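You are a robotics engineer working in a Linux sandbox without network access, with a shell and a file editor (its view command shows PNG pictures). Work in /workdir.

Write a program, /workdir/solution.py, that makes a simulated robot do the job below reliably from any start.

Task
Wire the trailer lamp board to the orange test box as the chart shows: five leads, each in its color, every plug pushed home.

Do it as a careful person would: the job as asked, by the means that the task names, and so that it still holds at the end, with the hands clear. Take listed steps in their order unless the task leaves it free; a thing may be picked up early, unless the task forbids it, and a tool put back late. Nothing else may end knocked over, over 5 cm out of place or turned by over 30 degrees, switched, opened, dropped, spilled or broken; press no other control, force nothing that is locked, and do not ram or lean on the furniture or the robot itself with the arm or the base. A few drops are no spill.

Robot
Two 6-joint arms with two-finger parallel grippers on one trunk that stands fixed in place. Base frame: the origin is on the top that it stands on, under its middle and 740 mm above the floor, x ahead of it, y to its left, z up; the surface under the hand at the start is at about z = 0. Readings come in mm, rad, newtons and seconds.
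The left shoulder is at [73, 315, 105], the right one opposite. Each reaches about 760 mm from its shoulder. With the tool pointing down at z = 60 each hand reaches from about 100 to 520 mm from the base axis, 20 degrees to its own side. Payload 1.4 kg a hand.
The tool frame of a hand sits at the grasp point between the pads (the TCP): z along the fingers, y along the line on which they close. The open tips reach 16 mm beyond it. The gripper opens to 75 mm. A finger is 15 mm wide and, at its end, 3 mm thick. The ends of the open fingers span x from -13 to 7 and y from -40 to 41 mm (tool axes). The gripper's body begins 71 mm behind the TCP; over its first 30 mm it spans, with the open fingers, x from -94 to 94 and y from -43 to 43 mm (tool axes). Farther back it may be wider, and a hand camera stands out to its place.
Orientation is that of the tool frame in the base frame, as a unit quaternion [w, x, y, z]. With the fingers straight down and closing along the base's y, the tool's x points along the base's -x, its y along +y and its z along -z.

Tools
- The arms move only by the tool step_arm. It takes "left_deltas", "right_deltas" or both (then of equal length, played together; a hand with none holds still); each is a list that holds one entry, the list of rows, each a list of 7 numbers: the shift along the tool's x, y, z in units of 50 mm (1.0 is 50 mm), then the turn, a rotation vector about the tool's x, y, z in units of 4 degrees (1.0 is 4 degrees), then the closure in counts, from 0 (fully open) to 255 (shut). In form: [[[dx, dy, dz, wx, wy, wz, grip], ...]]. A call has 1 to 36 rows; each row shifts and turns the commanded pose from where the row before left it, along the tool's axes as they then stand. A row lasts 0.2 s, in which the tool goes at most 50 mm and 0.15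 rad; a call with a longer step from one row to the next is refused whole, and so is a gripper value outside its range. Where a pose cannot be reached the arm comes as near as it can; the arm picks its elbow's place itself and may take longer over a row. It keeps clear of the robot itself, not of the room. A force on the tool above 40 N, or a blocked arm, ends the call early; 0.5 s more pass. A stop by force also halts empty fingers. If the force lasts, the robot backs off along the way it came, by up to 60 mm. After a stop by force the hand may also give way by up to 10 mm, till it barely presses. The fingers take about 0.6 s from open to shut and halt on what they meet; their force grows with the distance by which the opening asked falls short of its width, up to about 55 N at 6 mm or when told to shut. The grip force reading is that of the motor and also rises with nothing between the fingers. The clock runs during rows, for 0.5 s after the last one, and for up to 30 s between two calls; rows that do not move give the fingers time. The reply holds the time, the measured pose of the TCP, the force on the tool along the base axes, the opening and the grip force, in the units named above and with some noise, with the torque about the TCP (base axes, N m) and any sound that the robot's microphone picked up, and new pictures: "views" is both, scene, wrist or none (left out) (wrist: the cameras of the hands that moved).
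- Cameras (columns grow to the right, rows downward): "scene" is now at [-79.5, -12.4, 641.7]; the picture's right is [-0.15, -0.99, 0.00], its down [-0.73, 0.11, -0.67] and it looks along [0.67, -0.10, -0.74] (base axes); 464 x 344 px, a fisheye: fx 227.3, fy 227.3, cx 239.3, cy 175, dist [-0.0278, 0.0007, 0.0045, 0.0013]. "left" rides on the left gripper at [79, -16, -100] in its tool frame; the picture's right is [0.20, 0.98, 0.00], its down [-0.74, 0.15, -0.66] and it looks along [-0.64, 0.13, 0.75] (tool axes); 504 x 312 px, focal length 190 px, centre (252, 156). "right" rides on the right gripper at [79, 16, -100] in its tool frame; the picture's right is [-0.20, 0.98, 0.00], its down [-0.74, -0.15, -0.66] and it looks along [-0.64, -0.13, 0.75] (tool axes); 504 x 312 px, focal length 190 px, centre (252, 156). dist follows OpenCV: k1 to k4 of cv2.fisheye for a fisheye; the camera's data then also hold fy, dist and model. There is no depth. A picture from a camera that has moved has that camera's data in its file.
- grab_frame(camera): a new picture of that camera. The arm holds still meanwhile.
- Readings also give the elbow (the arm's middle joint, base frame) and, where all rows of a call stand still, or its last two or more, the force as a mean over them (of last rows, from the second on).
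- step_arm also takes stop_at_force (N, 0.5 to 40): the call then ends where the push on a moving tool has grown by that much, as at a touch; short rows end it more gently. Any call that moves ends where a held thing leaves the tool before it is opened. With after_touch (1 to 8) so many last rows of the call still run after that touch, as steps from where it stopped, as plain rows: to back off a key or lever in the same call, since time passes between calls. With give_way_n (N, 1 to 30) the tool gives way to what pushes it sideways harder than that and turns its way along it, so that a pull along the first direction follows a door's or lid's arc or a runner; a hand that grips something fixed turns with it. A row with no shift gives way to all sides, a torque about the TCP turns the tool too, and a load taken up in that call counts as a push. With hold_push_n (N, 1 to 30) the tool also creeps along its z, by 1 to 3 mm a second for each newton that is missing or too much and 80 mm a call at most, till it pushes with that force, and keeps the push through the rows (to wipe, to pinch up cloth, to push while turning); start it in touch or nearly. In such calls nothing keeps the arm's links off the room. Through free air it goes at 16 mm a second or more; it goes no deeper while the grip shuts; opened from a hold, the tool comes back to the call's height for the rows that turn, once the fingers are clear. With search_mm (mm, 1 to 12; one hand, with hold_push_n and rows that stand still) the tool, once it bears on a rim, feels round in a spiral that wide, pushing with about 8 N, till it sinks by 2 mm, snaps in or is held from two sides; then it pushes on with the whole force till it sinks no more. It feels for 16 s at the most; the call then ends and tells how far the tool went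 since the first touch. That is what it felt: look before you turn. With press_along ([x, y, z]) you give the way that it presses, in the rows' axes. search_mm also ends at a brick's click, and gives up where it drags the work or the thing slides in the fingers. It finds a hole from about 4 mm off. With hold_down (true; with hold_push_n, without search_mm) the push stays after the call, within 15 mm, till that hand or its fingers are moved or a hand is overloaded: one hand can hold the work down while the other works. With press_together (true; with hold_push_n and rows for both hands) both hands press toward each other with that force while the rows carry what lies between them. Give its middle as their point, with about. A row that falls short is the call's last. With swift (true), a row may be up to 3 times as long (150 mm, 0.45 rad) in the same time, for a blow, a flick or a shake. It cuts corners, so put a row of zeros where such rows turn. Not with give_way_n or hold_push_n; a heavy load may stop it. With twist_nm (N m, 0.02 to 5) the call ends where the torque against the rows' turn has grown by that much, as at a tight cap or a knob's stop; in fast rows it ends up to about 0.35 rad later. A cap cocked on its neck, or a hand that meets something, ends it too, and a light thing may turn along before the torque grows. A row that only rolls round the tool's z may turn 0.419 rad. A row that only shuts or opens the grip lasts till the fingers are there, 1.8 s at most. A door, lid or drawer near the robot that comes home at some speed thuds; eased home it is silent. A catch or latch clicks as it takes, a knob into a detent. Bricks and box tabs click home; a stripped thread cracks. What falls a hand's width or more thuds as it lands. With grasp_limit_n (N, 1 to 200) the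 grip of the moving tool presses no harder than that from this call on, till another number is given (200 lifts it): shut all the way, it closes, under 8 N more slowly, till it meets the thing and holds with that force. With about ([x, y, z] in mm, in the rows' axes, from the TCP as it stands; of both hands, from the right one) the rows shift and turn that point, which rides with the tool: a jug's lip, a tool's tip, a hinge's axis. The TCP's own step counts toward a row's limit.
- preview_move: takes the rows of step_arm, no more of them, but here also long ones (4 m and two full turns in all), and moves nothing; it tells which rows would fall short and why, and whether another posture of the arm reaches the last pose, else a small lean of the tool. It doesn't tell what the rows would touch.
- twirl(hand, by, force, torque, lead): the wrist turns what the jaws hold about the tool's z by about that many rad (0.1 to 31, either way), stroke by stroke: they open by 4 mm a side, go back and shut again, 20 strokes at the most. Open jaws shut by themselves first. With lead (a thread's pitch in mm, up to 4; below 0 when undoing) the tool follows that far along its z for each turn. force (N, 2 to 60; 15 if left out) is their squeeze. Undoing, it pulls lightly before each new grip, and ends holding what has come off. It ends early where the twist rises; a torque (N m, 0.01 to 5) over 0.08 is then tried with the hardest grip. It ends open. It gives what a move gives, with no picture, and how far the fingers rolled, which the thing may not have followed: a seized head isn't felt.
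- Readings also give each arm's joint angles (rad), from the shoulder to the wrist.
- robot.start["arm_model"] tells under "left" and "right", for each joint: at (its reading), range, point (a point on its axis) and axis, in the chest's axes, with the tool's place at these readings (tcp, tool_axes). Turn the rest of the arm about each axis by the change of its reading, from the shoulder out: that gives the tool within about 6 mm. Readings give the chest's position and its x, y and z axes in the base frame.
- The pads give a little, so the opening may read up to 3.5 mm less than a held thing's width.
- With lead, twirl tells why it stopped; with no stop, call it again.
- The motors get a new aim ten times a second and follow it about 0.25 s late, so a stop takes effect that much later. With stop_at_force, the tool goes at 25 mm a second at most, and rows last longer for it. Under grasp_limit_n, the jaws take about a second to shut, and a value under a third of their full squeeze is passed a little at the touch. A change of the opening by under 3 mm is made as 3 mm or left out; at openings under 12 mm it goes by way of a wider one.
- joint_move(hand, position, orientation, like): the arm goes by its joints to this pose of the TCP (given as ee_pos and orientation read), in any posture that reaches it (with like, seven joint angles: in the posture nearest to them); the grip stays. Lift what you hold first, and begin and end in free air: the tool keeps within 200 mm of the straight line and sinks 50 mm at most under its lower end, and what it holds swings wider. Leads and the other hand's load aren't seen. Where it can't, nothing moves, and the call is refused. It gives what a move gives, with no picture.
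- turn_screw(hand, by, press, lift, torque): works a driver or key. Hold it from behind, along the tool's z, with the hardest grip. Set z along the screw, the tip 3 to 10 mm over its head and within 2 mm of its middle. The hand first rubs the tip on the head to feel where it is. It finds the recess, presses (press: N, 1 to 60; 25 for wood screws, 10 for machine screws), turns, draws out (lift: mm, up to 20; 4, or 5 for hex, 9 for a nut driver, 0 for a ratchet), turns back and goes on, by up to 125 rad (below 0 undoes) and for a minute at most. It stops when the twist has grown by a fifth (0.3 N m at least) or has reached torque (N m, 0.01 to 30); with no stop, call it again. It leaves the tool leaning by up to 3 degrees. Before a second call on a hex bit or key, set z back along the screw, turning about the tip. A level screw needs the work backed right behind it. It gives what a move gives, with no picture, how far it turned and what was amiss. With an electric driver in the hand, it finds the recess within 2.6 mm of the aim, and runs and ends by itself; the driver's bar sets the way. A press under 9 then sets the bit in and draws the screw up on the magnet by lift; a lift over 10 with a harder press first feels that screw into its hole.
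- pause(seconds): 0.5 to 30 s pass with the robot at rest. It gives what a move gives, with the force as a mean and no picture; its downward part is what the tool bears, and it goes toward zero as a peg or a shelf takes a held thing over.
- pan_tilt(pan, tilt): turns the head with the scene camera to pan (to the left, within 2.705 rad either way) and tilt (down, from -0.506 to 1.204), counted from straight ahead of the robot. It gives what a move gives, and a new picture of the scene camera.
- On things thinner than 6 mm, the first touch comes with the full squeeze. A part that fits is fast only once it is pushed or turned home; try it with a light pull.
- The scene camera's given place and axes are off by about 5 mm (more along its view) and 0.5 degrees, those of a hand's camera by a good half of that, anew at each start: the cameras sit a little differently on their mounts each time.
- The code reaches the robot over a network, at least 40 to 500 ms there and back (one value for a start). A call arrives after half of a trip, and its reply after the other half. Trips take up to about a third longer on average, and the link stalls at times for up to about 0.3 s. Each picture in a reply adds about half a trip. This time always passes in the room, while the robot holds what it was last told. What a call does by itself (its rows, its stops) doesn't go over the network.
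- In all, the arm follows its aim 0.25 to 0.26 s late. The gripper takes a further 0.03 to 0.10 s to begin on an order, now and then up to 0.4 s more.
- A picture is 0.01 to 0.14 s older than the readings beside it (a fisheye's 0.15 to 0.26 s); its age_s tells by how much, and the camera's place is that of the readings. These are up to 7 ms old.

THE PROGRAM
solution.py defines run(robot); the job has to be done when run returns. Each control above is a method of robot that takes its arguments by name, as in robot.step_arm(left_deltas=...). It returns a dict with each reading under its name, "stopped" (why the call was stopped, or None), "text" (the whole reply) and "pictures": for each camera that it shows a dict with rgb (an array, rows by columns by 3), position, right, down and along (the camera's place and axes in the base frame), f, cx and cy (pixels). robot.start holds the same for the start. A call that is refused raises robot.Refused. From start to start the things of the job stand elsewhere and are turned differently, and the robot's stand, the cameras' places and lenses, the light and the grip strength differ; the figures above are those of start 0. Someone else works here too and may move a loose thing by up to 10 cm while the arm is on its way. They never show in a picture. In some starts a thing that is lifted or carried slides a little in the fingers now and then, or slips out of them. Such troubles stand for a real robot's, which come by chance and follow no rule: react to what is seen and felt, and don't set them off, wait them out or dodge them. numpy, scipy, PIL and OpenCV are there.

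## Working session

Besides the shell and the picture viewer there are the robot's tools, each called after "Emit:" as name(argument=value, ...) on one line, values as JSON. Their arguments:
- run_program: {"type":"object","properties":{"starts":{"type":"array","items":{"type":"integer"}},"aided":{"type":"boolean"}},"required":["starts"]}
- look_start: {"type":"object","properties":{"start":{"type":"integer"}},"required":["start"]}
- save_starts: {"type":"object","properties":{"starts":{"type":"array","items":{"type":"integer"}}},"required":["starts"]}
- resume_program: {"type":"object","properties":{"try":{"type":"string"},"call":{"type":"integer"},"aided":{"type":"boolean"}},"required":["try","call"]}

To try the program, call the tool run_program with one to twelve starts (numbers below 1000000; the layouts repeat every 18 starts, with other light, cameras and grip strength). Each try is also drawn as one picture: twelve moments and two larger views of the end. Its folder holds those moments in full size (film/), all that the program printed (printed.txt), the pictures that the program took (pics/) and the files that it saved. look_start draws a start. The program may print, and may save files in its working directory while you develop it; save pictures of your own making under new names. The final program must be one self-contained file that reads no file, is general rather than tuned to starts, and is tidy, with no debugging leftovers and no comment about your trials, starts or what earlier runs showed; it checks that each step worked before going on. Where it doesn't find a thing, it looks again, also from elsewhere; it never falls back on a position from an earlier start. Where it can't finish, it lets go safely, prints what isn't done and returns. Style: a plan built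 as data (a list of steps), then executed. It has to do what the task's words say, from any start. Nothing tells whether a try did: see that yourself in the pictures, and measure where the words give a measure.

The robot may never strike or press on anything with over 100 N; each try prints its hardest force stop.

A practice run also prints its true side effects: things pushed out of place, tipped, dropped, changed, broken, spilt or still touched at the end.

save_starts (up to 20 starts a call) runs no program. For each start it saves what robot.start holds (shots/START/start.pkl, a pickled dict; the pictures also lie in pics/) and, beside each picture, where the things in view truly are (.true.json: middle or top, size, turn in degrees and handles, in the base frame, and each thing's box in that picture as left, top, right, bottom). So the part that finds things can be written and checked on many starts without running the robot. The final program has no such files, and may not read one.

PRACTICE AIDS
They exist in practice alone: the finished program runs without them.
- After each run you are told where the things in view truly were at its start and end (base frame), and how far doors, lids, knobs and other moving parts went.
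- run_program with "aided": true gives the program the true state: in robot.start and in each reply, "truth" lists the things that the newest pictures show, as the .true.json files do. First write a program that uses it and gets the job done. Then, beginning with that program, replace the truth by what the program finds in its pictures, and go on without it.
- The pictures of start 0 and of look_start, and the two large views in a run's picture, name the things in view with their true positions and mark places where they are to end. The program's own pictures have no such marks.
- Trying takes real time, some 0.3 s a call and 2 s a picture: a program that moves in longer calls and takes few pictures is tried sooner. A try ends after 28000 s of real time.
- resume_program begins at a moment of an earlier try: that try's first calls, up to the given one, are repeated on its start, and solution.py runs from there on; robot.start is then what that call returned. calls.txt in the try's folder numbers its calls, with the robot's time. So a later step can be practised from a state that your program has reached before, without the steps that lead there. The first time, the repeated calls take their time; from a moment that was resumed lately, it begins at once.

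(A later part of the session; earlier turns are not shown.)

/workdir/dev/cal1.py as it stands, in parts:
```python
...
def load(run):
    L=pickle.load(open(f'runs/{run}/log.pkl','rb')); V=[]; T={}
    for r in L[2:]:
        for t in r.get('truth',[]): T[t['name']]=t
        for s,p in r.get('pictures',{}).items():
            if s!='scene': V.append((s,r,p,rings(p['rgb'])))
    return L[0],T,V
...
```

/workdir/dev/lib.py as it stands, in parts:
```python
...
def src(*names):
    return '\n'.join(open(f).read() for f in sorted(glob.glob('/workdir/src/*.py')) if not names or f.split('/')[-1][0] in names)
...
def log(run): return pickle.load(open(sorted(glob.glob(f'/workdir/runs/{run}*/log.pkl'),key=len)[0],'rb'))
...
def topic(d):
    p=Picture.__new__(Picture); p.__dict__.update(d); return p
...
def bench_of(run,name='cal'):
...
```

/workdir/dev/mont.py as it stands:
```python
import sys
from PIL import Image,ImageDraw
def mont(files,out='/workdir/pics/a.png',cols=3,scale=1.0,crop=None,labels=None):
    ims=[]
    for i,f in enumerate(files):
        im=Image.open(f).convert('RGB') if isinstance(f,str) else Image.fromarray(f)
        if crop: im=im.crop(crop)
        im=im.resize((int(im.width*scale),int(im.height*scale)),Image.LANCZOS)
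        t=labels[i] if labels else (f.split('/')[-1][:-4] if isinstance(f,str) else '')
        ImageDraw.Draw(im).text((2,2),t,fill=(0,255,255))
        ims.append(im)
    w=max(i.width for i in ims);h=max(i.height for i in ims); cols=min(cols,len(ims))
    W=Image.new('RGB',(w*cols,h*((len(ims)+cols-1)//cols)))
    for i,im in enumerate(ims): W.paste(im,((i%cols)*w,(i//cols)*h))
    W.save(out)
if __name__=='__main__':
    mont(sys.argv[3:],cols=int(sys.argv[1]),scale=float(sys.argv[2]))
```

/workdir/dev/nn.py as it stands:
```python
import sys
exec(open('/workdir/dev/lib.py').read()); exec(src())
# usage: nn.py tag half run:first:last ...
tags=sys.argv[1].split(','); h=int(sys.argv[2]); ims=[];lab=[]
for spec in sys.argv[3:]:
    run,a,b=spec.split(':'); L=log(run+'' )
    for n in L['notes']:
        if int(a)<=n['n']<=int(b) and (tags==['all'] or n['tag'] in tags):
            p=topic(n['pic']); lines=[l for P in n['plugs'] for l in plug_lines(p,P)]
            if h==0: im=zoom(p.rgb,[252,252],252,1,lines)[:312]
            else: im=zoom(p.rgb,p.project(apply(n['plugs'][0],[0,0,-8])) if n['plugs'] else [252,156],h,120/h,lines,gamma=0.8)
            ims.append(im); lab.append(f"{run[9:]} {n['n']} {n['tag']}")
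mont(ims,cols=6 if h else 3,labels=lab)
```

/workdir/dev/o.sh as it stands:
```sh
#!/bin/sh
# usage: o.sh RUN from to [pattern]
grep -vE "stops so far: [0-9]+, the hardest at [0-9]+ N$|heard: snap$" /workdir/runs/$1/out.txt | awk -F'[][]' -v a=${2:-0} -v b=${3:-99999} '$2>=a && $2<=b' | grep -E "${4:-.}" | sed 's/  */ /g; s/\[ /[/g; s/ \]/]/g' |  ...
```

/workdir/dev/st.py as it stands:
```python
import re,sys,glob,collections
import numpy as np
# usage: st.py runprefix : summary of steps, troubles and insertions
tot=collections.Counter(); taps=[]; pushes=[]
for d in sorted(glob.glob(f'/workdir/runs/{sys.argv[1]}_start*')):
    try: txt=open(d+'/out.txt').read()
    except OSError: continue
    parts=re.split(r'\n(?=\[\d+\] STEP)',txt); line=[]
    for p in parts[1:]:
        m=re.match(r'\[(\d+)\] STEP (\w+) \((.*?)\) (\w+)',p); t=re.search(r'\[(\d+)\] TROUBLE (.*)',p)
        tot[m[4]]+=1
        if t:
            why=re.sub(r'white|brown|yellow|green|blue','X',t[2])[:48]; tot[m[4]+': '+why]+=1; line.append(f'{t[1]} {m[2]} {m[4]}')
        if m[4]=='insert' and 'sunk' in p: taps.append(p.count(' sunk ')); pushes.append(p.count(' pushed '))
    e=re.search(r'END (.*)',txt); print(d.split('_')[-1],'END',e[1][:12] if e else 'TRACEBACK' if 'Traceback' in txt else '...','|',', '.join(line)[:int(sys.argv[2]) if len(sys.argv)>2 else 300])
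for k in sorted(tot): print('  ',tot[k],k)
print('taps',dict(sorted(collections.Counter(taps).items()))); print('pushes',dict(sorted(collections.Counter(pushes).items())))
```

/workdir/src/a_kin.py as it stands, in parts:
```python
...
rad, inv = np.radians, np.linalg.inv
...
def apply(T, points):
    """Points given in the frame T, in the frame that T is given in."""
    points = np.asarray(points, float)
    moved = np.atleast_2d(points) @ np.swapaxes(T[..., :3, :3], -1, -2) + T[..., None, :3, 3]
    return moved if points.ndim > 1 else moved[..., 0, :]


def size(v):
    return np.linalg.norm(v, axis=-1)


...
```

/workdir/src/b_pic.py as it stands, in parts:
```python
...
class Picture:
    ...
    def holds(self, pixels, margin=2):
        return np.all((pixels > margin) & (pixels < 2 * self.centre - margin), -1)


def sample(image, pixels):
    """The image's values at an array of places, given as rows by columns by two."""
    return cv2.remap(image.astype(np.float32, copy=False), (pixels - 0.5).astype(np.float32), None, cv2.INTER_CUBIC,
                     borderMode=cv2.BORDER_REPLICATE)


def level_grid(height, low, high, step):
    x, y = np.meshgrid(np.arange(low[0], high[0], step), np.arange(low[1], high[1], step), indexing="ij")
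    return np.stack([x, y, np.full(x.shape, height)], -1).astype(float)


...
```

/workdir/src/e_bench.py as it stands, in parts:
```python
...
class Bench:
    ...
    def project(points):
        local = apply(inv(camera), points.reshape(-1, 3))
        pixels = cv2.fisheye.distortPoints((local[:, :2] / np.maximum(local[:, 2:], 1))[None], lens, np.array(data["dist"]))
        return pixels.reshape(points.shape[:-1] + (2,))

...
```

View /workdir/pics/a.png

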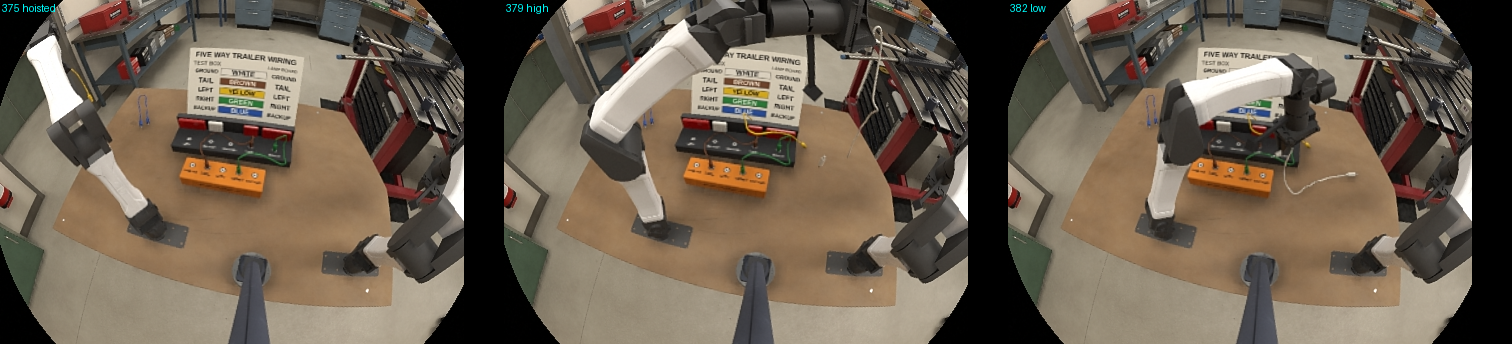

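```bash
cd /workdir; cat > dev/hi.py <<'E'
import pickle,sys,glob,re
import numpy as np
for d in sorted(glob.glob(f'/workdir/runs/{sys.argv[1]}_start*')):
    txt=open(d+'/out.txt').read()
    out=[]
    for m in re.finditer(r'\[(\d+)\]\s+eased \[(.*?)\]\n(?:.*robot.*\n)*\[(\d+)\]\s+truth (.*)',txt):
        t=eval(m[4]); z=[(int(c[2]),int(k)) for c,k in t if 45<c[2]<66 and k<20]
        out.append(f"{m[1]}:{m[2].split()[-1]}:{z}".replace(' ',''))
    print(d[-7:],' '.join(out))
E
python3 dev/hi.py 027
```

```text
start18 189:-16.1:[(60,1)] 267:-15.6:[(52,1)] 371:-16.:[(60,1)] 419:-16.:[(51,1)] 541:-15.1:[(60,0)] 605:-16.3:[(51,1)] 725:-16.4:[(60,0)] 789:-15.4:[(51,0)] 910:-16.1:[(60,0)] 973:-15.5:[(51,1)]
start19 156:-15.5:[(60,1)] 200:-15.8:[(51,0)] 296:-16.6:[(60,0)] 355:-16.1:[(51,1)] 471:-16.4:[(60,0)] 518:-15.3:[(51,0)] 818:-15.5:[(60,0)] 872:-16.:[(51,1)]
start20 150:-16.3:[(60,1)] 202:-15.1:[(51,0)] 291:-15.9:[(60,0)] 335:-15.3:[(51,0)] 465:-16.:[(60,1)] 509:-15.6:[(51,0)] 629:-15.9:[(60,1)] 677:-16.1:[(51,0)] 796:-15.7:[(60,0)] 842:-17.:[(51,0)]
start21 148:-16.7:[(60,0)] 198:-16.:[(51,0)] 302:-15.7:[(60,0)] 380:-15.4:[(51,0)] 500:-16.2:[(60,1)] 550:-15.1:[(51,1)] 882:-16.:[(60,1)] 923:-17.:[(51,1)] 1046:-15.6:[(60,1)] 1099:-16.:[(51,1)]
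start22 145:-16.7:[(60,1)] 192:-17.4:[(51,1)] 276:-16.1:[(60,0)] 368:-15.:[(52,1)] 506:-16.4:[(60,1)] 560:-16.1:[(51,0)] 680:-16.3:[(60,0)] 725:-16.5:[(51,1)] 865:-16.3:[(60,0)] 929:-15.3:[(51,1)]
start23 147:-16.2:[(60,1)] 192:-16.1:[(51,1)] 276:-16.6:[(60,1)] 321:-16.5:[(51,0)] 437:-15.6:[(60,1)] 478:-16.6:[(51,0),(60,0)] 600:-15.8:[(60,1)] 648:-16.1:[(51,0)] 771:-16.2:[(60,0)] 817:-16.6:[(51,0)]
start24 146:-16.8:[(60,0)] 189:-15.4:[(60,0),(51,1)] 290:-16.4:[(60,0)] 349:-15.2:[(51,0)] 462:-16.9:[(60,0)] 506:-15.8:[(51,0)] 621:-16.7:[(60,1)] 677:-16.7:[(51,0)] 810:-16.3:[(60,1)] 864:-14.9:[(53,1)]
start26 306:-16.1:[(60,1)] 358:-16.4:[(51,0),(60,0)] 451:-16.2:[(60,1)] 506:-15.4:[(51,0)] 624:-15.3:[(60,1)] 693:-16.2:[(51,0)] 814:-14.6:[(61,0)] 1109:-16.4:[(51,0),(61,0)] 1248:-16.6:[(60,0)] 1300:-15.8:[(52,0)]
start27 147:-15.5:[(60,0)] 194:-16.6:[(51,0)] 275:-17.1:[(60,0)] 319:-16.6:[(51,1)] 731:-16.1:[(60,0)] 794:-16.:[(60,0),(51,1)] 904:-16.3:[(60,0)] 951:-16.9:[(51,1)] 1070:-16.1:[(60,0)] 1111:-16.8:[(51,1)]
start28 139:-16.2:[(60,0)] 196:-14.7:[(51,1)] 279:-16.9:[(60,0)] 324:-16.2:[(51,0)] 442:-16.2:[(60,0)] 492:-16.:[(60,0),(51,0)] 701:-15.8:[(60,1)] 747:-15.5:[(51,0),(60,0)] 860:-15.4:[(61,1)] 912:-16.8:[(51,0)]
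start31 149:-16.1:[(60,0)] 201:-15.5:[(51,0)] 287:-16.3:[(60,0)] 336:-14.7:[(53,0)] 458:-16.1:[(60,0)] 503:-16.4:[(51,0)] 644:-16.7:[(60,0)] 688:-16.2:[(51,1)] 805:-16.4:[(60,0)] 930:-13.8:[(53,0)]
start34 175:-15.6:[(60,1)] 388:-15.8:[(60,1)] 432:-15.8:[(60,0),(51,0)] 524:-16.:[(60,0)] 567:-15.7:[(51,0)] 680:-16.2:[(60,1)] 735:-15.9:[(51,1)] 860:-15.9:[(60,1)] 926:-16.1:[(51,0)] 1083:-16.1:[(60,1)] 1140:-15.4:[(51,0)]
```

```bash
cd /workdir; python3 - <<'E'
import pickle
for s,cs in ((24,['blue']),(31,['green','blue']),(22,['white','brown','yellow','green','blue'])):
    L=pickle.load(open(f'/workdir/runs/027_start{s}/log.pkl','rb'))
    for c in cs:
        last=None; o=[]
        for n,r in enumerate(L['log']):
            y=[(int(t['centre'][2]),int(t['tilt'])) for t in r.get('truth') or [] if t['name']==c+' bullet plug' and 48<t['centre'][2]<57 and t['tilt']<20]
            if y and y!=last: o.append(f'{n}{y}'.replace(' ','')); last=y
        print(s,c,' '.join(o))
E
```

```text
24 blue 860[(55,1)] 861[(52,1)] 862[(52,0)] 863[(53,1)]
31 green 332[(56,1)] 333[(52,1)] 335[(53,1)] 336[(53,0)] 492[(53,1)]
31 blue 870[(55,0)] 871[(53,0)] 872[(53,3)] 876[(53,0)] 877[(53,3)] 883[(53,4)] 885[(53,1)] 886[(54,1)] 923[(53,3)] 927[(52,1)] 929[(53,1)] 930[(53,0)]
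22 white 556[(55,0)] 557[(51,0)]
22 brown 188[(55,2)] 189[(51,1)] 237[(51,0)]
22 yellow 722[(51,1)] 723[(51,0)] 724[(51,1)] 906[(51,0)]
22 green 364[(55,0)] 365[(51,1)] 367[(52,1)] 541[(52,0)]
22 blue 925[(55,2)] 926[(51,1)] 927[(51,2)] 928[(51,1)]
```

```bash
cd /workdir; W=200 dev/o.sh 027_start31 322 337 "sunk|pushed|eased|robot|truth|socket"; echo; W=200 dev/o.sh 027_start31 850 931 "sunk|pushed|eased|robot|truth|hold|STEP|TROUBLE"; echo;  W=200 dev/o.sh 027_start24 845 865 "sunk|pushed|eased|robot|truth|hold|STEP|TROUBLE"; python3 - <<'E'
import pickle
L=pickle.load(open(f'/workdir/runs/027_start31/log.pkl','rb'))
for n in list(range(331,337))+list(range(869,890))+list(range(922,931)):
    r=L['log'][n]; print(n,r['call'],[l for l in r['text'].split('\n') if 'heard' in l],r['left_ft_force'],r['left_ee_pos'],r['left_opening'])
E
```

```text
[323] sunk 2.4 aside [0. 5.] miss [2. -5.1] 0.89 [3.1 -3.9 6.9]
[332] sunk 6.9 aside [0. 0.] miss [4.9 0.3] 0.78 [-0.2 0.3 6.5]
[333] pushed 8 [0. 0.] False [-0. -0.1 -13.3] [1.4 0.8 12.1]
[334] pushed 14 [0. 0.] True [-2.3 1.9 -21.1] [-4.2 2.7 24.9]
[336] eased [0.5 0.5 -14.7]

[854] sunk 1.9 aside [-0. -0.] miss [2.7 1.] 0.53 [-6. 1.4 10.6]
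[859] sunk 2.1 aside [-0. 0.] miss [3.7 1.2] 0.53 [-4.1 1.4 12.7]
[865] sunk 1.6 aside [0. 0.] miss [1. 0.2] 0.53 [-0.6 1. 14.8]
[870] sunk 9.4 aside [-0. -0.1] miss [8.6 1.8] 0.61 [-1. -0.2 8.]
[871] pushed 8 [0. 0.] False [-0.6 0.3 -12.7] [-1. -0.4 15.1]
[872] pushed 14 [0. 0.] False [-3.9 1.7 -20.6] [-4.4 1.5 24.5]
[873] pushed 15 [0. 3.] False [-4.6 0.7 -20.8] [-4.9 2.9 25.6]
[874] pushed 15 [-0. -3.] False [-2.2 -0.1 -19.6] [-2.9 0.3 25.]
[875] pushed 15 [3. 0.] False [-4.1 1.2 -20.6] [-5.3 2.6 26.1]
[876] pushed 15 [-3. 0.] False [-4.4 -0.4 -20.9] [-4. 2.5 24.7]
[877] pushed 20 [0. 0.] False [-4.5 0.9 -22.2] [-3.8 2.9 31.9]
[878] pushed 20 [0. 3.] False [-6.3 1.3 -22.8] [-7.2 3.7 32.6]
[879] pushed 20 [-0. -3.] False [-3.9 0.8 -22.] [-4. 2.4 33.2]
[880] pushed 20 [3. 0.] False [-5.7 1.7 -22.5] [-7.4 4.1 33.]
[881] pushed 20 [-3. 0.] False [-6.1 -0.2 -22.5] [-5.9 2.8 33.2]
[882] pushed 20 [0. 6.] False [-7. 2.9 -22.4] [-5.4 3.7 31.9]
[883] pushed 20 [-0. -6.] False [-2.4 -0.4 -21.9] [-5.3 2.2 32.7]
[884] pushed 20 [6. 0.] False [-5. 2.4 -23.2] [-6.2 5.7 32.8]
[885] pushed 20 [-6. 0.] False [-6.7 -1. -23.2] [-7. 2.8 32.8]
[887] eased [0.3 -1.4 -13.9]
[888] TROUBLE the blue plug doesn't go home in the lamp board 
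[891] STEP blue ('back', None, 1) review_hold 2114
[893] hold left score 0.61 off [0. 0.3 -0.4] angle [25.2 25.7] 11.6
[893] STEP blue ('back', None, 1) insert 2127
[905] sunk 4.0 aside [0. 5.] miss [5.9 -5.] 0.47 [-1.6 0.1 12.5]
[912] sunk 2.7 aside [0. 0.] miss [5.4 0.4] 0.5 [-1.9 2.4 12.7]
[917] sunk 2.4 aside [-0. 0.] miss [3.8 0.5] 0.58 [-3.4 1.8 12.7]
[921] sunk 6.7 aside [0. 0.] miss [4.5 0.8] 0.58 [-0.9 1.5 6.9]
[922] pushed 8 [0. 0.] False [-0. 0.3 -13.5] [-2. 3.1 19.9]
[923] pushed 14 [0. 0.] False [-3.7 1.6 -20.6] [-5.6 2.8 26.8]
[924] pushed 15 [0. 3.] False [-3.9 1.8 -20.7] [-4.4 4.3 25.2]
[925] pushed 15 [-0. -3.] False [-1.8 0.7 -19.6] [-2.9 0.7 23.6]
[926] pushed 15 [3. 0.] False [-3.9 2.4 -21.3] [-3.9 5.6 25.7]
[927] pushed 15 [-3. 0.] False [-4.7 0.2 -21.5] [-4.2 1.8 25.7]
[928] pushed 20 [0. 0.] True [-3.9 2.5 -23.1] [-1.7 2.6 30.4]
[930] eased [0.2 -0.3 -13.8]

[851] sunk 2.0 aside [0. 5.] miss [3. -3.6] 0.67 [-3.7 -0.3 11.5]
[856] sunk 2.7 aside [-0. -0.] miss [2.3 -0.1] 0.67 [1. 1.7 10.9]
[860] sunk 6.0 aside [-0. 0.] miss [2.8 0.8] 0.5 [1.7 -0.7 4.2]
[861] pushed 8 [0. 0.] False [-0.1 0.7 -13.3] [0.1 0.1 16.1]
[862] pushed 14 [0. 0.] True [-1.8 0.6 -20.1] [-4.6 2.1 22.3]
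[864] eased [0.4 -0. -14.9]
331 step_arm [] [-0.2, 0.3, 6.5] [389.3, -62.5, 68.5] 11.6
332 step_arm [] [1.4, 0.8, 12.1] [388.4, -62.4, 62.6] 11.6
333 step_arm ['heard: snap'] [-4.2, 2.7, 24.9] [388.3, -60.0, 53.8] 11.6
334 step_arm [] [-1.3, -0.3, 22.7] [389.1, -61.1, 57.1] 11.6
335 step_arm [] [1.5, -2.2, 4.5] [390.9, -61.1, 61.3] 11.6
336 step_arm [] [1.4, -1.9, 3.5] [390.1, -64.9, 63.0] 27.5
869 step_arm [] [-1.0, -0.2, 8.0] [392.4, 159.9, 63.7] 11.6
870 step_arm [] [-1.0, -0.4, 15.1] [391.6, 160.4, 60.9] 11.6
871 step_arm [] [-4.4, 1.5, 24.5] [388.9, 160.9, 52.8] 11.6
872 step_arm [] [-4.9, 2.9, 25.6] [389.5, 158.4, 52.7] 11.6
873 step_arm [] [-2.9, 0.3, 25.0] [388.9, 161.3, 54.2] 11.6
874 step_arm [] [-5.3, 2.6, 26.1] [386.9, 158.8, 51.8] 11.6
875 step_arm [] [-4.0, 2.5, 24.7] [389.4, 161.7, 52.2] 11.6
876 step_arm [] [-3.8, 2.9, 31.9] [387.7, 159.5, 51.5] 11.6
877 step_arm [] [-7.2, 3.7, 32.6] [387.5, 159.3, 50.4] 11.6
878 step_arm [] [-4.0, 2.4, 33.2] [387.1, 161.9, 51.6] 11.6
879 step_arm [] [-7.4, 4.1, 33.0] [385.7, 158.8, 50.5] 11.6
880 step_arm [] [-5.9, 2.8, 33.2] [388.0, 161.7, 50.4] 11.6
881 step_arm [] [-5.4, 3.7, 31.9] [388.3, 159.1, 50.4] 11.6
882 step_arm [] [-5.3, 2.2, 32.7] [387.5, 161.5, 51.2] 11.6
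883 step_arm [] [-6.2, 5.7, 32.8] [385.4, 158.7, 49.3] 11.9
884 step_arm [] [-7.0, 2.8, 32.8] [388.5, 162.2, 50.3] 11.9
885 step_arm [] [-2.5, 2.1, 24.0] [390.2, 158.4, 54.3] 11.6
886 step_arm [] [-3.5, 1.2, 3.8] [392.3, 159.1, 59.9] 11.6
887 step_arm [] [-3.7, 1.8, -0.8] [387.8, 161.5, 153.7] 11.6
888 step_arm [] [-4.8, 1.6, 1.0] [387.9, 161.5, 153.7] 11.6
889 step_arm [] [-4.1, 0.7, 0.4] [387.9, 161.5, 153.8] 11.6
922 step_arm [] [-5.6, 2.8, 26.8] [388.4, 158.0, 51.9] 11.6
923 step_arm [] [-4.4, 4.3, 25.2] [389.9, 158.0, 52.3] 11.6
924 step_arm [] [-2.9, 0.7, 23.6] [389.3, 160.3, 53.6] 11.6
925 step_arm [] [-3.9, 5.6, 25.7] [387.7, 158.1, 50.9] 11.6
926 step_arm [] [-4.2, 1.8, 25.7] [389.7, 160.1, 51.8] 11.6
927 step_arm ['heard: snap'] [-1.7, 2.6, 30.4] [388.3, 158.9, 50.0] 11.6
928 step_arm [] [-1.1, 2.1, 22.0] [390.2, 158.0, 55.5] 11.6
929 step_arm [] [0.3, 1.2, 6.1] [391.6, 156.8, 59.3] 11.6
930 step_arm [] [0.2, 3.0, 4.3] [393.4, 158.5, 60.4] 27.5
```

```bash
cd /workdir; cat > dev/hi2.py <<'E'
exec(open('/workdir/dev/lib.py').read()); exec(src())
import re
rows=[]
for d in sorted(glob.glob(f'/workdir/runs/{sys.argv[1]}_start*')):
    txt=open(d+'/out.txt').read(); L=pickle.load(open(d+'/log.pkl','rb'))
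    for p in re.split(r'\n(?=\[\d+\] STEP)',txt)[1:]:
        m=re.match(r'\[(\d+)\] STEP (\w+) \((.*?)\) (\w+)',p)
        if m[4]!='insert' or 'eased' not in p: continue
        S=pickle.load(open(d+f'/s{m[1]}.pkl','rb')); hold=S['hands'][0]['hold']
        tips=apply(inv(hold),[[6.1,0,15.3],[-5.7,0,15.3]])
        sunk=[(float(a),float(b)) for a,b in re.findall(r'sunk (\S+) aside .*? miss \[\s*(\S+)',p)]
        e=re.search(r'\[(\d+)\]\s+eased \[(.*?)\]',p); n=int(e[1]); r=L['log'][n-1]
        t=[t for t in r.get('truth') or [] if t['name']==m[2]+' bullet plug']
        t=min(t,key=lambda t:size(np.array(t['centre'][:2])-r['left_ee_pos'][:2])) if t else None
        z=t['centre'][2] if t else np.nan; z=z-(51 if z<57 else 60)
        H=bench_of.__globals__
        rows.append((z,p.count(' pushed '),'TROUBLE' in p,tips[0,2],tips[0,0],sunk[0][0],sunk[-1][1],len(sunk),d[-2:],m[1],m[2],m[3][-1]))
rows.sort(key=lambda r:(-r[0],-r[1]))
for r in rows[:int(sys.argv[2])]: print('z+%d pushes %d fail %d tipz %.1f tipx %.1f first %.1f missx %.1f taps %d'%r[:8],r[8:])
a=np.array([r[:8] for r in rows if r[0]==0 and r[1]<=2],float); print(len(a),a.mean(0),a.std(0))
E
python3 dev/hi2.py 027 32
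```

```text
z+5 pushes 15 fail 1 tipz -7.4 tipx -1.0 first 4.4 missx 6.5 taps 7 ('26', '838', 'blue', '1')
z+3 pushes 15 fail 1 tipz -4.8 tipx 3.3 first 3.7 missx 8.6 taps 6 ('31', '826', 'blue', '1')
z+3 pushes 15 fail 1 tipz -4.1 tipx 3.8 first 4.0 missx 5.8 taps 3 ('34', '208', 'green', '1')
z+3 pushes 15 fail 1 tipz -3.6 tipx 4.1 first 4.3 missx 9.7 taps 3 ('34', '259', 'green', '1')
z+2 pushes 7 fail 0 tipz -4.4 tipx 3.3 first 4.0 missx 4.5 taps 4 ('31', '893', 'blue', '1')
z+2 pushes 2 fail 0 tipz -4.0 tipx 5.5 first 2.0 missx 2.8 taps 3 ('24', '834', 'blue', '1')
z+2 pushes 2 fail 0 tipz -3.8 tipx 3.1 first 2.4 missx 4.9 taps 2 ('31', '309', 'green', '1')
z+1 pushes 2 fail 0 tipz -4.3 tipx 3.2 first 2.6 missx 8.7 taps 4 ('18', '224', 'brown', '1')
z+1 pushes 2 fail 0 tipz -4.6 tipx 4.1 first 1.4 missx 5.1 taps 2 ('22', '342', 'green', '1')
z+1 pushes 2 fail 0 tipz -2.5 tipx 4.2 first 2.9 missx 5.3 taps 3 ('26', '785', 'blue', '0')
z+1 pushes 2 fail 0 tipz -4.8 tipx 3.7 first 2.7 missx 9.3 taps 4 ('26', '1269', 'white', '1')
z+1 pushes 1 fail 0 tipz -5.0 tipx 4.5 first 3.4 missx 5.3 taps 3 ('28', '833', 'yellow', '0')
z+0 pushes 12 fail 0 tipz -5.0 tipx 2.1 first 3.2 missx 5.2 taps 3 ('27', '754', 'white', '1')
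z+0 pushes 5 fail 0 tipz -5.0 tipx 3.6 first 2.2 missx 5.6 taps 3 ('34', '1105', 'yellow', '1')
z+0 pushes 3 fail 0 tipz -3.7 tipx 3.9 first 3.0 missx 5.9 taps 2 ('26', '598', 'yellow', '0')
z+0 pushes 3 fail 0 tipz -5.4 tipx 3.3 first 1.4 missx 4.6 taps 2 ('34', '362', 'green', '0')
z+0 pushes 2 fail 0 tipz -4.6 tipx 4.1 first 1.6 missx 10.6 taps 2 ('18', '396', 'green', '1')
z+0 pushes 2 fail 0 tipz -4.8 tipx 4.6 first 1.3 missx 5.1 taps 4 ('18', '690', 'yellow', '0')
z+0 pushes 2 fail 0 tipz -4.3 tipx 3.5 first 2.9 missx 5.0 taps 2 ('18', '882', 'blue', '0')
z+0 pushes 2 fail 0 tipz -3.6 tipx 4.4 first 2.2 missx 10.0 taps 2 ('19', '178', 'green', '1')
z+0 pushes 2 fail 0 tipz -5.1 tipx 2.6 first 3.3 missx 5.3 taps 2 ('19', '328', 'brown', '1')
z+0 pushes 2 fail 0 tipz -4.7 tipx 3.2 first 2.7 missx 5.5 taps 2 ('19', '445', 'white', '0')
z+0 pushes 2 fail 0 tipz -3.7 tipx 2.8 first 2.9 missx 10.4 taps 2 ('19', '493', 'white', '1')
z+0 pushes 2 fail 0 tipz -3.6 tipx 3.8 first 2.4 missx 10.3 taps 3 ('19', '786', 'blue', '0')
z+0 pushes 2 fail 0 tipz -5.9 tipx 3.5 first 3.0 missx 9.1 taps 3 ('19', '839', 'blue', '1')
z+0 pushes 2 fail 0 tipz -3.7 tipx 5.2 first 2.2 missx 9.7 taps 3 ('20', '172', 'green', '1')
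z+0 pushes 2 fail 0 tipz -4.9 tipx 5.2 first 2.5 missx -15.2 taps 2 ('20', '313', 'brown', '1')
z+0 pushes 2 fail 0 tipz -4.5 tipx 4.0 first 2.3 missx 4.6 taps 2 ('20', '440', 'white', '0')
z+0 pushes 2 fail 0 tipz -6.2 tipx 4.0 first 3.0 missx 4.8 taps 3 ('20', '648', 'yellow', '1')
z+0 pushes 2 fail 0 tipz -4.5 tipx 3.9 first 2.5 missx 5.3 taps 2 ('20', '768', 'blue', '0')
z+0 pushes 2 fail 0 tipz -4.1 tipx 4.2 first 2.1 missx 8.6 taps 3 ('20', '817', 'blue', '1')
z+0 pushes 2 fail 0 tipz -5.7 tipx 3.8 first 1.3 missx 4.8 taps 2 ('21', '859', 'yellow', '0')
107 [ 0.    1.51  0.   -5.09  3.75  2.27  6.27  2.58] [0.   0.5  0.   0.89 0.85 0.91 4.22 0.83]
```

```bash
cd /workdir; python3 dev/st.py 027 260; W=170 dev/o.sh 027_start21 555 860 "STEP|TROUBLE|pick|seen|down|closed|crowd|low"| head -70
```

```text
start18 END 10 2196.9 20 | 135 brown take_other_end, 200 brown hand_over
start19 END 8 2508.0 285 | 307 brown hand_over, 547 yellow take_lead, 580 yellow take_lead, 611 yellow take_lead, 642 yellow take_lead, 685 yellow take_lead, 907 yellow take_lead, 934 yellow take_lead, 967 yellow take_lead, 1005 yellow take_lead, 1043 yellow take_lead
start20 END 10 2081.1 17 | 
start21 END 10 2642.0 23 | 314 brown hand_over, 636 yellow take_other_end, 673 yellow take_other_end, 707 yellow take_other_end, 744 yellow take_other_end, 775 yellow take_lead
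start22 END 10 2173.7 18 | 288 green hand_over, 300 green hand_over
start23 END 10 2002.3 19 | 
start24 END 10 2020.2 18 | 
start26 END 10 3474.9 26 | 110 brown hand_over, 144 brown hand_over, 155 brown hand_over, 245 brown take_other_end, 912 blue insert, 1049 blue insert, 1121 white take_lead
start27 END 10 2951.4 23 | 500 white insert, 599 white insert, 639 white take_other_end, 666 white take_other_end
start28 END 10 2470.6 18 | 585 blue take_other_end, 611 blue take_other_end, 637 blue take_other_end
start31 END 10 2239.0 19 | 539 yellow take_other_end, 888 blue insert
start34 END 10 2830.4 21 | 124 green take_other_end, 186 green hand_over, 253 green insert, 305 green insert, 321 green take_loose_end, 946 yellow take_lead
   12 check_wiring
   41 drop_left
   1 drop_right
   131 hand_over
   6 hand_over: the X plug has turned in the right hand 
   1 hand_over: the left arm was stopped: stopped in row 19 (rig
   2 hand_over: the left hand can't take the X plug over 
   126 insert
   5 insert: the X plug doesn't go home in the lamp board 
   2 insert: the X plug doesn't go home in the test box 
   3 review_hold
   12 survey_leads
   74 take_lead
   6 take_lead: no X plug is seen where it can be taken 
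   1 take_lead: something holds the left hand back 
   1 take_lead: the left arm was stopped: stopped in row 5 (left
   1 take_lead: the right arm was stopped: stopped in row 3 (rig
   4 take_lead: the right hand missed the X plug 
   3 take_loose_end
   1 take_loose_end: no X plug is seen where it can be taken 
   111 take_other_end
   1 take_other_end: no X plug is seen where it can be taken 
   1 take_other_end: the right arm was stopped: out of reach 
   11 take_other_end: the right hand missed the X plug 
   1 unplug
   36 withdraw
taps {2: 68, 3: 35, 4: 15, 5: 2, 6: 2, 7: 1, 18: 3}
pushes {0: 3, 1: 53, 2: 61, 3: 2, 5: 1, 7: 1, 12: 1, 15: 4}
[555] STEP yellow (None, None, 0) take_lead 1285
[557] found yellow views 1 costs [6.4 6.9]
[557] pick yellow left sleeve [362.5 488.9 6.5] [-0.9 0.4] angle 90.0 tilt 0.0
[560] seen 0.86 [0. 1.9 1.]
[562] seen 0.61 [0. -0.6 0.3]
[563] crowd [1.7 1.7 1.8 1.9] [-0. -0. 0.]
[567] down rise 1.7 miss [1.3 0.3 -0.9]
[568] closed 11.7
[569] STEP yellow ('sleeve', None, 0) take_other_end 1313
[578] peek low [184. 16. 131.] lean 5.0 [([179, 21, 121], 85), ([332, -243, 7], 90)]
[580] found yellow views 1 costs [2.6]
[580] pick yellow right pin [339.9 -254.8 6.5] [0.6 -0.8] angle -90.0 tilt 0.0
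[583] seen 0.79 [0. -1.9 0.7]
[585] seen 0.66 [0. -1.3 0.8]
[586] crowd [1.6 1.1 1.6 1.2] [0. 0. -0.]
[588] down rise 2.8 miss [1.3 -1.2 1.1]
[589] closed 2.0
[590] STEP yellow ('sleeve', 'pin', 0) drop_left 1346
[596] STEP yellow (None, 'pin', 0) hand_over 1392
[601] seen 0.64 [1. 0.9 1.2] [0.8 -0.4 0.]
[603] seen 0.58 [1.2 0.3 2.] [0.4 -0.3 0.]
[605] closed 11.7
[610] STEP yellow ('back', None, 0) take_other_end 1420
[619] peek low [310. -59. 156.] lean 15.0 [([395, -185, 10], 70), ([309, -58, 148], 25)]
[621] found yellow views 1 costs [10.3]
[621] pick yellow right pin [385.8 -196.7 6.5] [-0.9 -0.5] angle 115.0 tilt 0.0
[624] seen 0.61 [0. -1.4 1.4]
[626] seen 0.33 [0. -0.3 2.5]
[627] crowd [1. 1.2 1. 1.5] [0. -0. 0.]
[629] down rise 2.3 miss [1.4 0.6 -1.9]
[635] down rise -0.1 miss [1.2 0.1 1.5]
[636] closed 0.0
[636] TROUBLE the right hand missed the yellow plug 
[642] STEP yellow ('back', None, 0) take_other_end 1491
[650] peek low [283. -53. 122.] lean 11.0 [([423, -200, 10], 70), ([280, -53, 113], 24)]
[652] found yellow views 1 costs [10.1]
[652] pick yellow right pin [416. -215.1 6.5] [-0.6 -0.8] angle 115.0 tilt 0.0
[655] seen 0.63 [0. -1.2 0.6]
[657] seen 0.37 [-0. 0.4 0.8]
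[658] crowd [1.2 1.3 0.9 1.4] [0. -0. 0.]
[660] down rise 2.3 miss [1.2 -0.6 -3.4]
[668] down rise 0.2 miss [1.4 -1.9 2.2]
[672] down rise 0.4 miss [1.3 0.4 -1.]
[673] closed 0.0
[673] TROUBLE the right hand missed the yellow plug 
[680] STEP yellow ('back', None, 0) take_other_end 1565
[688] peek low [367. -36. 155.] lean 15.0 [([447, -207, 10], 70), ([367, -34, 147], 25)]
[690] found yellow views 1 costs [8.9]
[690] pick yellow right pin [439. -218.8 6.5] [-0.8 -0.6] angle 115.0 tilt 0.0
[693] seen 0.63 [0. -1.2 2.5]
[695] seen 0.29 [0. -0.8 0.8]
[696] crowd [1.5 1.1 2.2 1.1] [0. -0. 0.]
[698] down rise 2.7 miss [1.3 -0.1 -4.]
[703] down rise 0.3 miss [1.4 -0.6 2.3]
[706] down rise -0.2 miss [1.3 0.2 -0.2]
[707] closed 0.0
[707] TROUBLE the right hand missed the yellow plug 
[713] STEP yellow ('back', None, 0) take_other_end 1640
[721] peek low [268. -65. 122.] lean 10.0 [([397, -216, 10], 70), ([266, -65, 113], 24)]
[723] found yellow views 1 costs [8.4]
[723] pick yellow right pin [391.3 -229.2 6.5] [-0.7 -0.7] angle 115.0 tilt 0.0
[726] seen 0.65 [-0. -0.2 2.3]
[728] seen 0.39 [0. -0.1 0.5]
[729] crowd [0.8 1.2 0.8 1.5] [0. -0. 0.]
[731] down rise 3.0 miss [1.3 -0.3 -4.2]
[738] down rise -0.4 miss [1.3 -1.7 1.8]
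[743] down rise -0.1 miss [1.3 -0.3 0.8]
[744] closed 0.0
[744] TROUBLE the right hand missed the yellow plug 
[751] STEP yellow ('back', None, 0) drop_left 1716
```

```bash
cd /workdir; python3 dev/nn.py pick,look 50 027_start21:620:730 027_start28:560:640 027_start31:520:540 027_start34:100:125; W=170 dev/o.sh 027_start28 555 640 "TROUBLE|pick|seen|down|closed|low"| head -24;  W=170 dev/o.sh 027_start31 515 540 "TROUBLE|pick|seen|down|closed|low"; W=170 dev/o.sh 027_start34 100 125 "TROUBLE|pick|seen|down|closed|low"; W=170 dev/o.sh 027_start27 610 670 "TROUBLE|pick|seen|down|closed|low"
```

```text
[568] peek low [257. 18. 125.] lean 5.0 [([401, -165, 10], 70), ([255, 19, 116], 23)]
[570] pick blue right pin [394.6 -180.8 6.5] [-0.6 -0.8] angle 115.0 tilt 0.0
[573] seen 0.68 [0. -0.9 -0.]
[575] seen 0.6 [0. 0.6 -0.1]
[579] down rise 2.0 miss [1.1 -0.8 -3.3]
[584] down rise 0.6 miss [1.2 2.4 0.1]
[585] closed 0.0
[585] TROUBLE the right hand missed the blue plug 
[600] peek low [253. 27. 134.] lean 5.0 [([380, -134, 10], 70), ([250, 29, 124], 23)]
[602] pick blue right pin [371.6 -147.2 6.5] [-0.7 -0.7] angle 115.0 tilt 0.0
[605] seen 0.7 [0. 1.4 0.2]
[607] seen 0.58 [0. -0.2 2.]
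[610] down rise 1.8 miss [1.3 -0.4 -0.4]
[611] closed 0.0
[611] TROUBLE the right hand missed the blue plug 
[626] peek low [260. 21. 132.] lean 5.0 [([404, -132, 10], 70), ([258, 23, 122], 23)]
[628] pick blue right pin [397.9 -147.2 6.5] [-0.6 -0.8] angle 115.0 tilt 0.0
[631] seen 0.65 [0. 0.6 -0.5]
[633] seen 0.55 [0. 0.4 2.]
[636] down rise 1.7 miss [1.3 -1. -1.1]
[637] closed 0.0
[637] TROUBLE the right hand missed the blue plug 
[515] seen 0.47 [0. 0.6 -1.]
[519] down rise 4.3 miss [1. 0.4 3.2]
[520] closed 11.6
[521] STEP yellow ('sleeve', None, 0) take_other_end 1200
[531] peek low [220. -36. 159.] lean 9.0 [([224, -45, 151], 111), ([309, -50, 6], 90)]
[539] TROUBLE no yellow plug is seen where it can be taken 
[109] peek low [303. 117. 120.] lean 1.0 [([305, 111, 111], 27), ([386, -54, 10], 73)]
[111] pick green right pin [382.4 -64.6 6.5] [-0.2 -1.] angle 115.0 tilt 0.0
[114] seen 0.75 [0. 1.9 -1.4]
[116] seen 0.6 [0. 0.3 1.3]
[119] down rise 1.7 miss [1.3 -0.6 -2.4]
[123] down rise -0.5 miss [1.2 0.6 1.]
[124] closed 0.0
[124] TROUBLE the right hand missed the green plug 
[612] seen 0.59 [-0.5 0.9 2.3] [0.4 -0.1 0.]
[614] seen 0.51 [-0.1 -0.2 3.8] [-0.1 -0.6 0.]
[618] closed 11.7
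[632] peek low [249. -63. 111.] lean 5.0 [([239, -66, 101], 24), ([237, -212, 7], 90)]
[634] pick white right pin [233.1 -209.2 6.5] [-1. 0.3] angle -120.0 tilt -4.0
[637] seen 0.81 [0. 0.2 0.6]
[639] TROUBLE the right arm was stopped: out of reach 
[655] peek low [273. -39. 159.] lean 15.0 [([266, -42, 151], 24), ([327, -203, 7], 93)]
[657] pick white right pin [322.6 -204.3 6.5] [-1. -0.2] angle 115.0 tilt 0.0
[660] seen 0.64 [0. 1.5 1.4]
[662] seen 0.49 [0. 0.4 -6.1]
[665] down rise 1.5 miss [1.4 0.5 -1.1]
[666] closed 11.4
[666] TROUBLE the right hand missed the white plug 
```

View /workdir/pics/a.png

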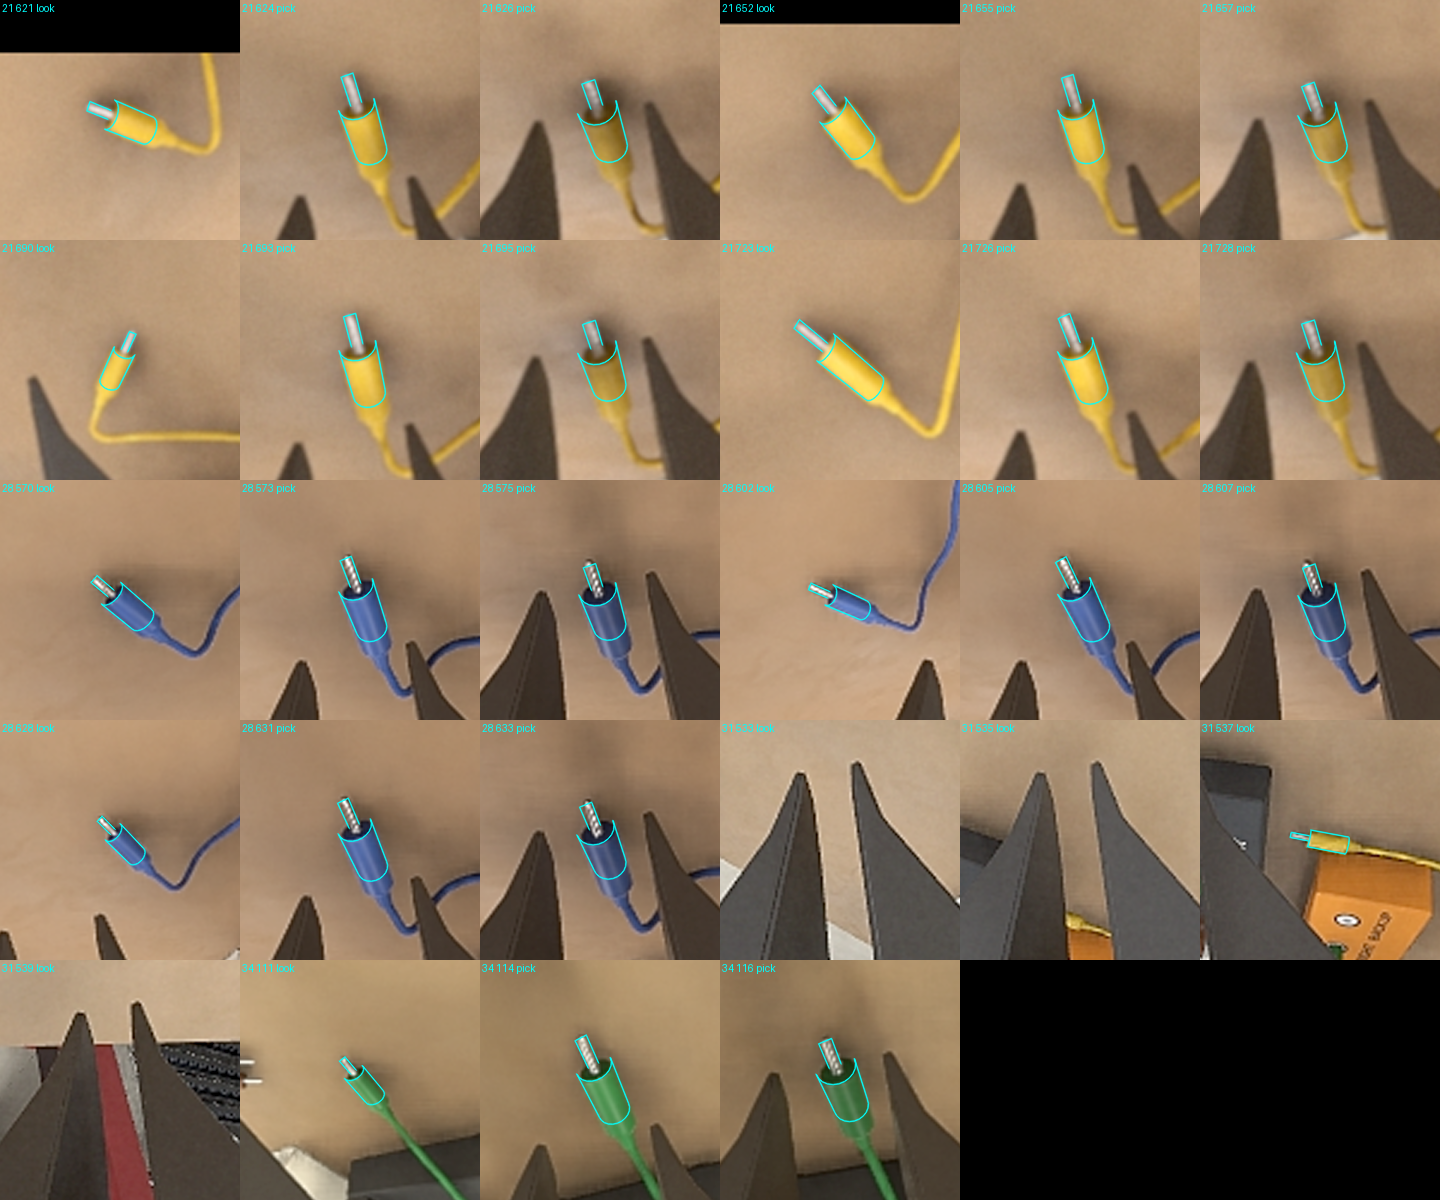

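```bash
cd /workdir; cat > dev/cross.py <<'E'
exec(open('/workdir/dev/lib.py').read()); exec(src())
# top views of the leads at the survey
ims=[];lab=[]
for run in sys.argv[1:]:
    L=log(run); ns=[n for n in L['notes'] if n['tag']=='look' and n['side']=='left' and n['n']<70]
    tr=[t['centre'] for t in L['start']['truth'] if 'lead' in t['name'] and t['centre'][1]>250]
    c=np.mean(tr,0)-[50,0,0]; best=None
    g=level_grid(2,c[:2]-[170,170],c[:2]+[170,170],0.7)[::-1,::-1]
    for n in ns:
        p=topic(n['pic']); px=p.project(g); s=(p.holds(px)/size(g-p.camera[:3,3])).mean()
        if best is None or s>best[0]: best=(s,sample(p.rgb,px).clip(0,255).astype(np.uint8)*p.holds(px)[...,None])
    ims.append(best[1].astype(np.uint8)); lab.append(run)
mont(ims,cols=3,labels=lab)
E
python3 dev/cross.py 027_start18 027_start19 027_start20 027_start21 027_start22 027_start23
```

```text
(no output)
```

View /workdir/pics/a.png

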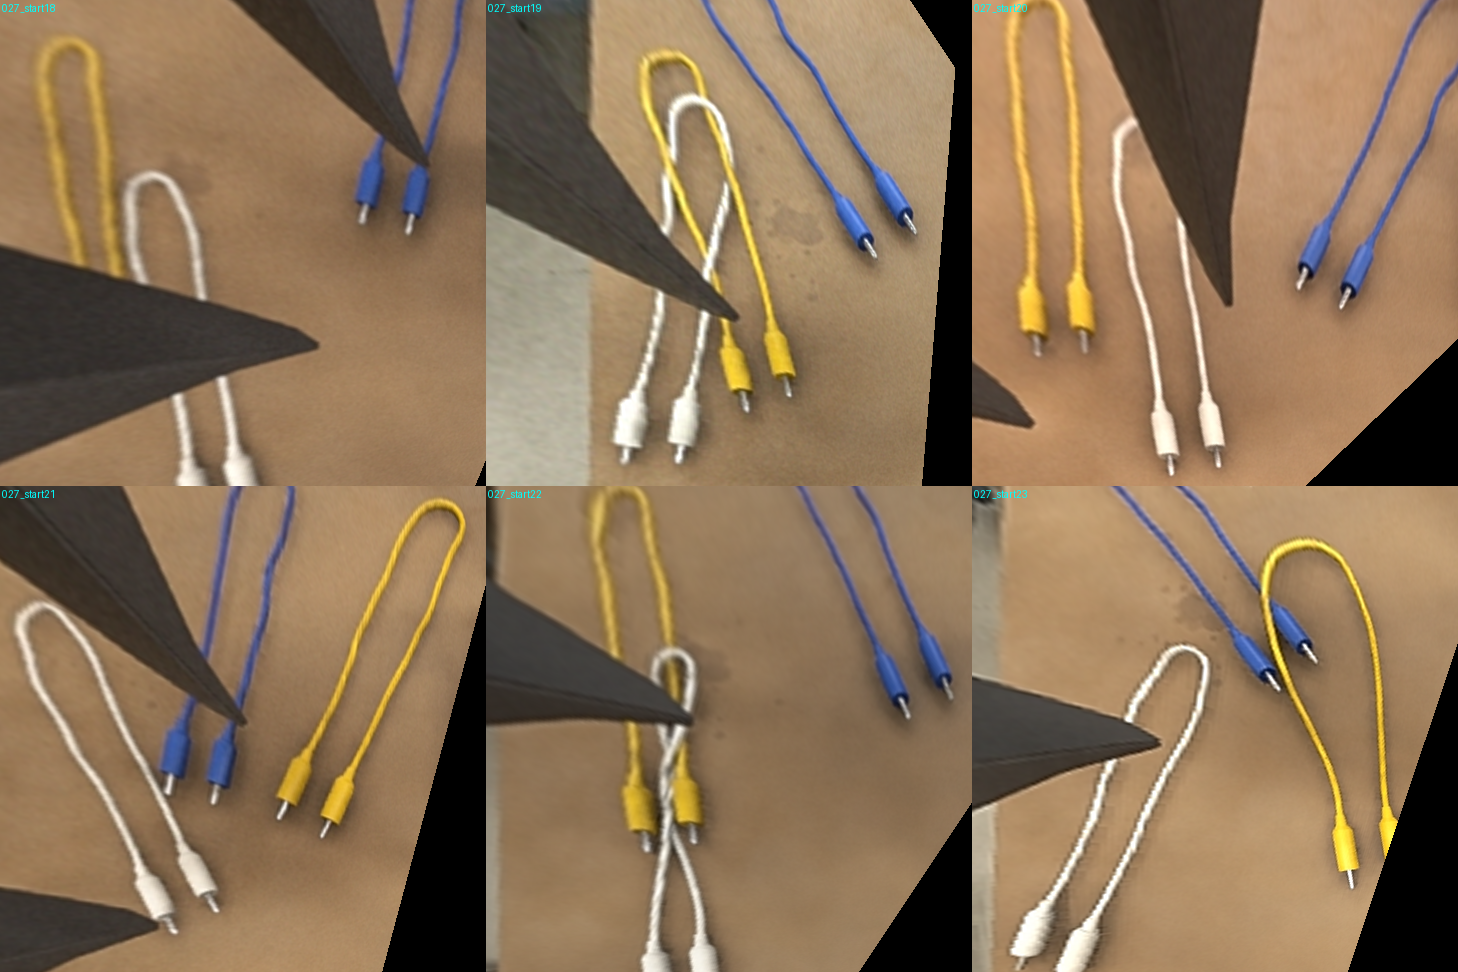

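```bash
cd /workdir; grep -c "" runs/02[3-7]_*/out.txt | wc -l; grep -E "left the tool|slipped|heard: (pop|thud)|CHANGES" runs/02[2-7]_*/out.txt | grep -v TROUBLE.*stopped | cut -c6-170; cat > dev/pass.py <<'E'
import pickle,sys,glob,re
import numpy as np
for d in sorted(glob.glob(f'/workdir/runs/{sys.argv[1]}_start*')):
    try: txt=open(d+'/out.txt').read(); L=pickle.load(open(d+'/log.pkl','rb'))
    except OSError: continue
    steps=[(int(a),b) for a,b in re.findall(r'\[(\d+)\] STEP (\w+)',txt)]
    first={}; out={}
    for n,r in enumerate(L['log']):
        cur=[b for a,b in steps if a<=n]; 
        for t in r.get('truth') or []:
            c=t['name'].split()[0]
            if 'test lead' in t['name'] and c not in cur:
                p=np.array(t['centre']); first.setdefault(c,p); m=np.linalg.norm(p-first[c])
                if m>45 and m>out.get(c,(0,))[0]: out[c]=(round(m),n,cur[-1],p.astype(int).tolist())
    if out: print(d[14:],out)
E
python3 dev/pass.py '02[3-7]'
```

```text
38
023_start2/out.txt:[707]    robot: step_arm heard: thud | stops so far: 1, the hardest at 41 N
024_start0/out.txt:[892]    robot: step_arm heard: pop
024_start4/out.txt:[466]    robot: step_arm heard: pop
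025_start7/out.txt:[178]    robot: step_arm heard: thud, thud
026_start10/out.txt:[965]    robot: step_arm heard: pop
026_start10/out.txt:[966] CHANGES ['yellow'] [array([286. , 238.2,  -0.4]), array([403.5, 234.7,  -3.3])]
026_start10/out.txt:[967]    robot: step_arm heard: thud
026_start10/out.txt:[1244]    robot: step_arm stopped in row 10 (right hand): the held thing left the tool; the commanded pose is now the measured one
026_start10/out.txt:[1251] TROUBLE the white plug slipped out of the right hand 
026_start11/out.txt:[162]    robot: step_arm stopped in row 1 (right hand): the held thing left the tool; the commanded pose is now the measured one
026_start13/out.txt:[938]    robot: step_arm stopped in row 8 (right hand): the held thing left the tool; the commanded pose is now the measured one
026_start13/out.txt:[982]    robot: step_arm heard: pop
026_start13/out.txt:[1344]    robot: step_arm heard: thud
026_start15/out.txt:[1031]    robot: step_arm heard: pop
026_start8/out.txt:[81]    robot: step_arm heard: thud | stopped in row 14 (right hand): the held thing left the tool; the commanded pose is now the measured one
026_start8/out.txt:[193] CHANGES ['test box', 'lamp board'] [array([259. , 143.5, -10.6]), array([339.8, 157.5, -13.6])]
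026_start9/out.txt:[1129]    robot: step_arm heard: pop
027_start19/out.txt:[906]    robot: step_arm stopped in row 3 (right hand): the held thing left the tool; the commanded pose is now the measured one
027_start22/out.txt:[299]    robot: step_arm heard: thud | stopped in row 19 (right hand): the held thing left the tool; the commanded pose is now the measured one
027_start34/out.txt:[335]    robot: step_arm heard: pop
023_start1 {'yellow': (313, 382, 'white', [367, 372, 50])}
024_start1 {'yellow': (891, 441, 'white', [240, -200, 3])}Traceback (most recent call last):
  File "/workdir/dev/pass.py", line 14, in <module>
    if m>45 and m>out.get(c,(0,))[0]: out[c]=(round(m),n,cur[-1],p.astype(int).tolist())
                                                         ~~~^^^^
IndexError: list index out of range
```

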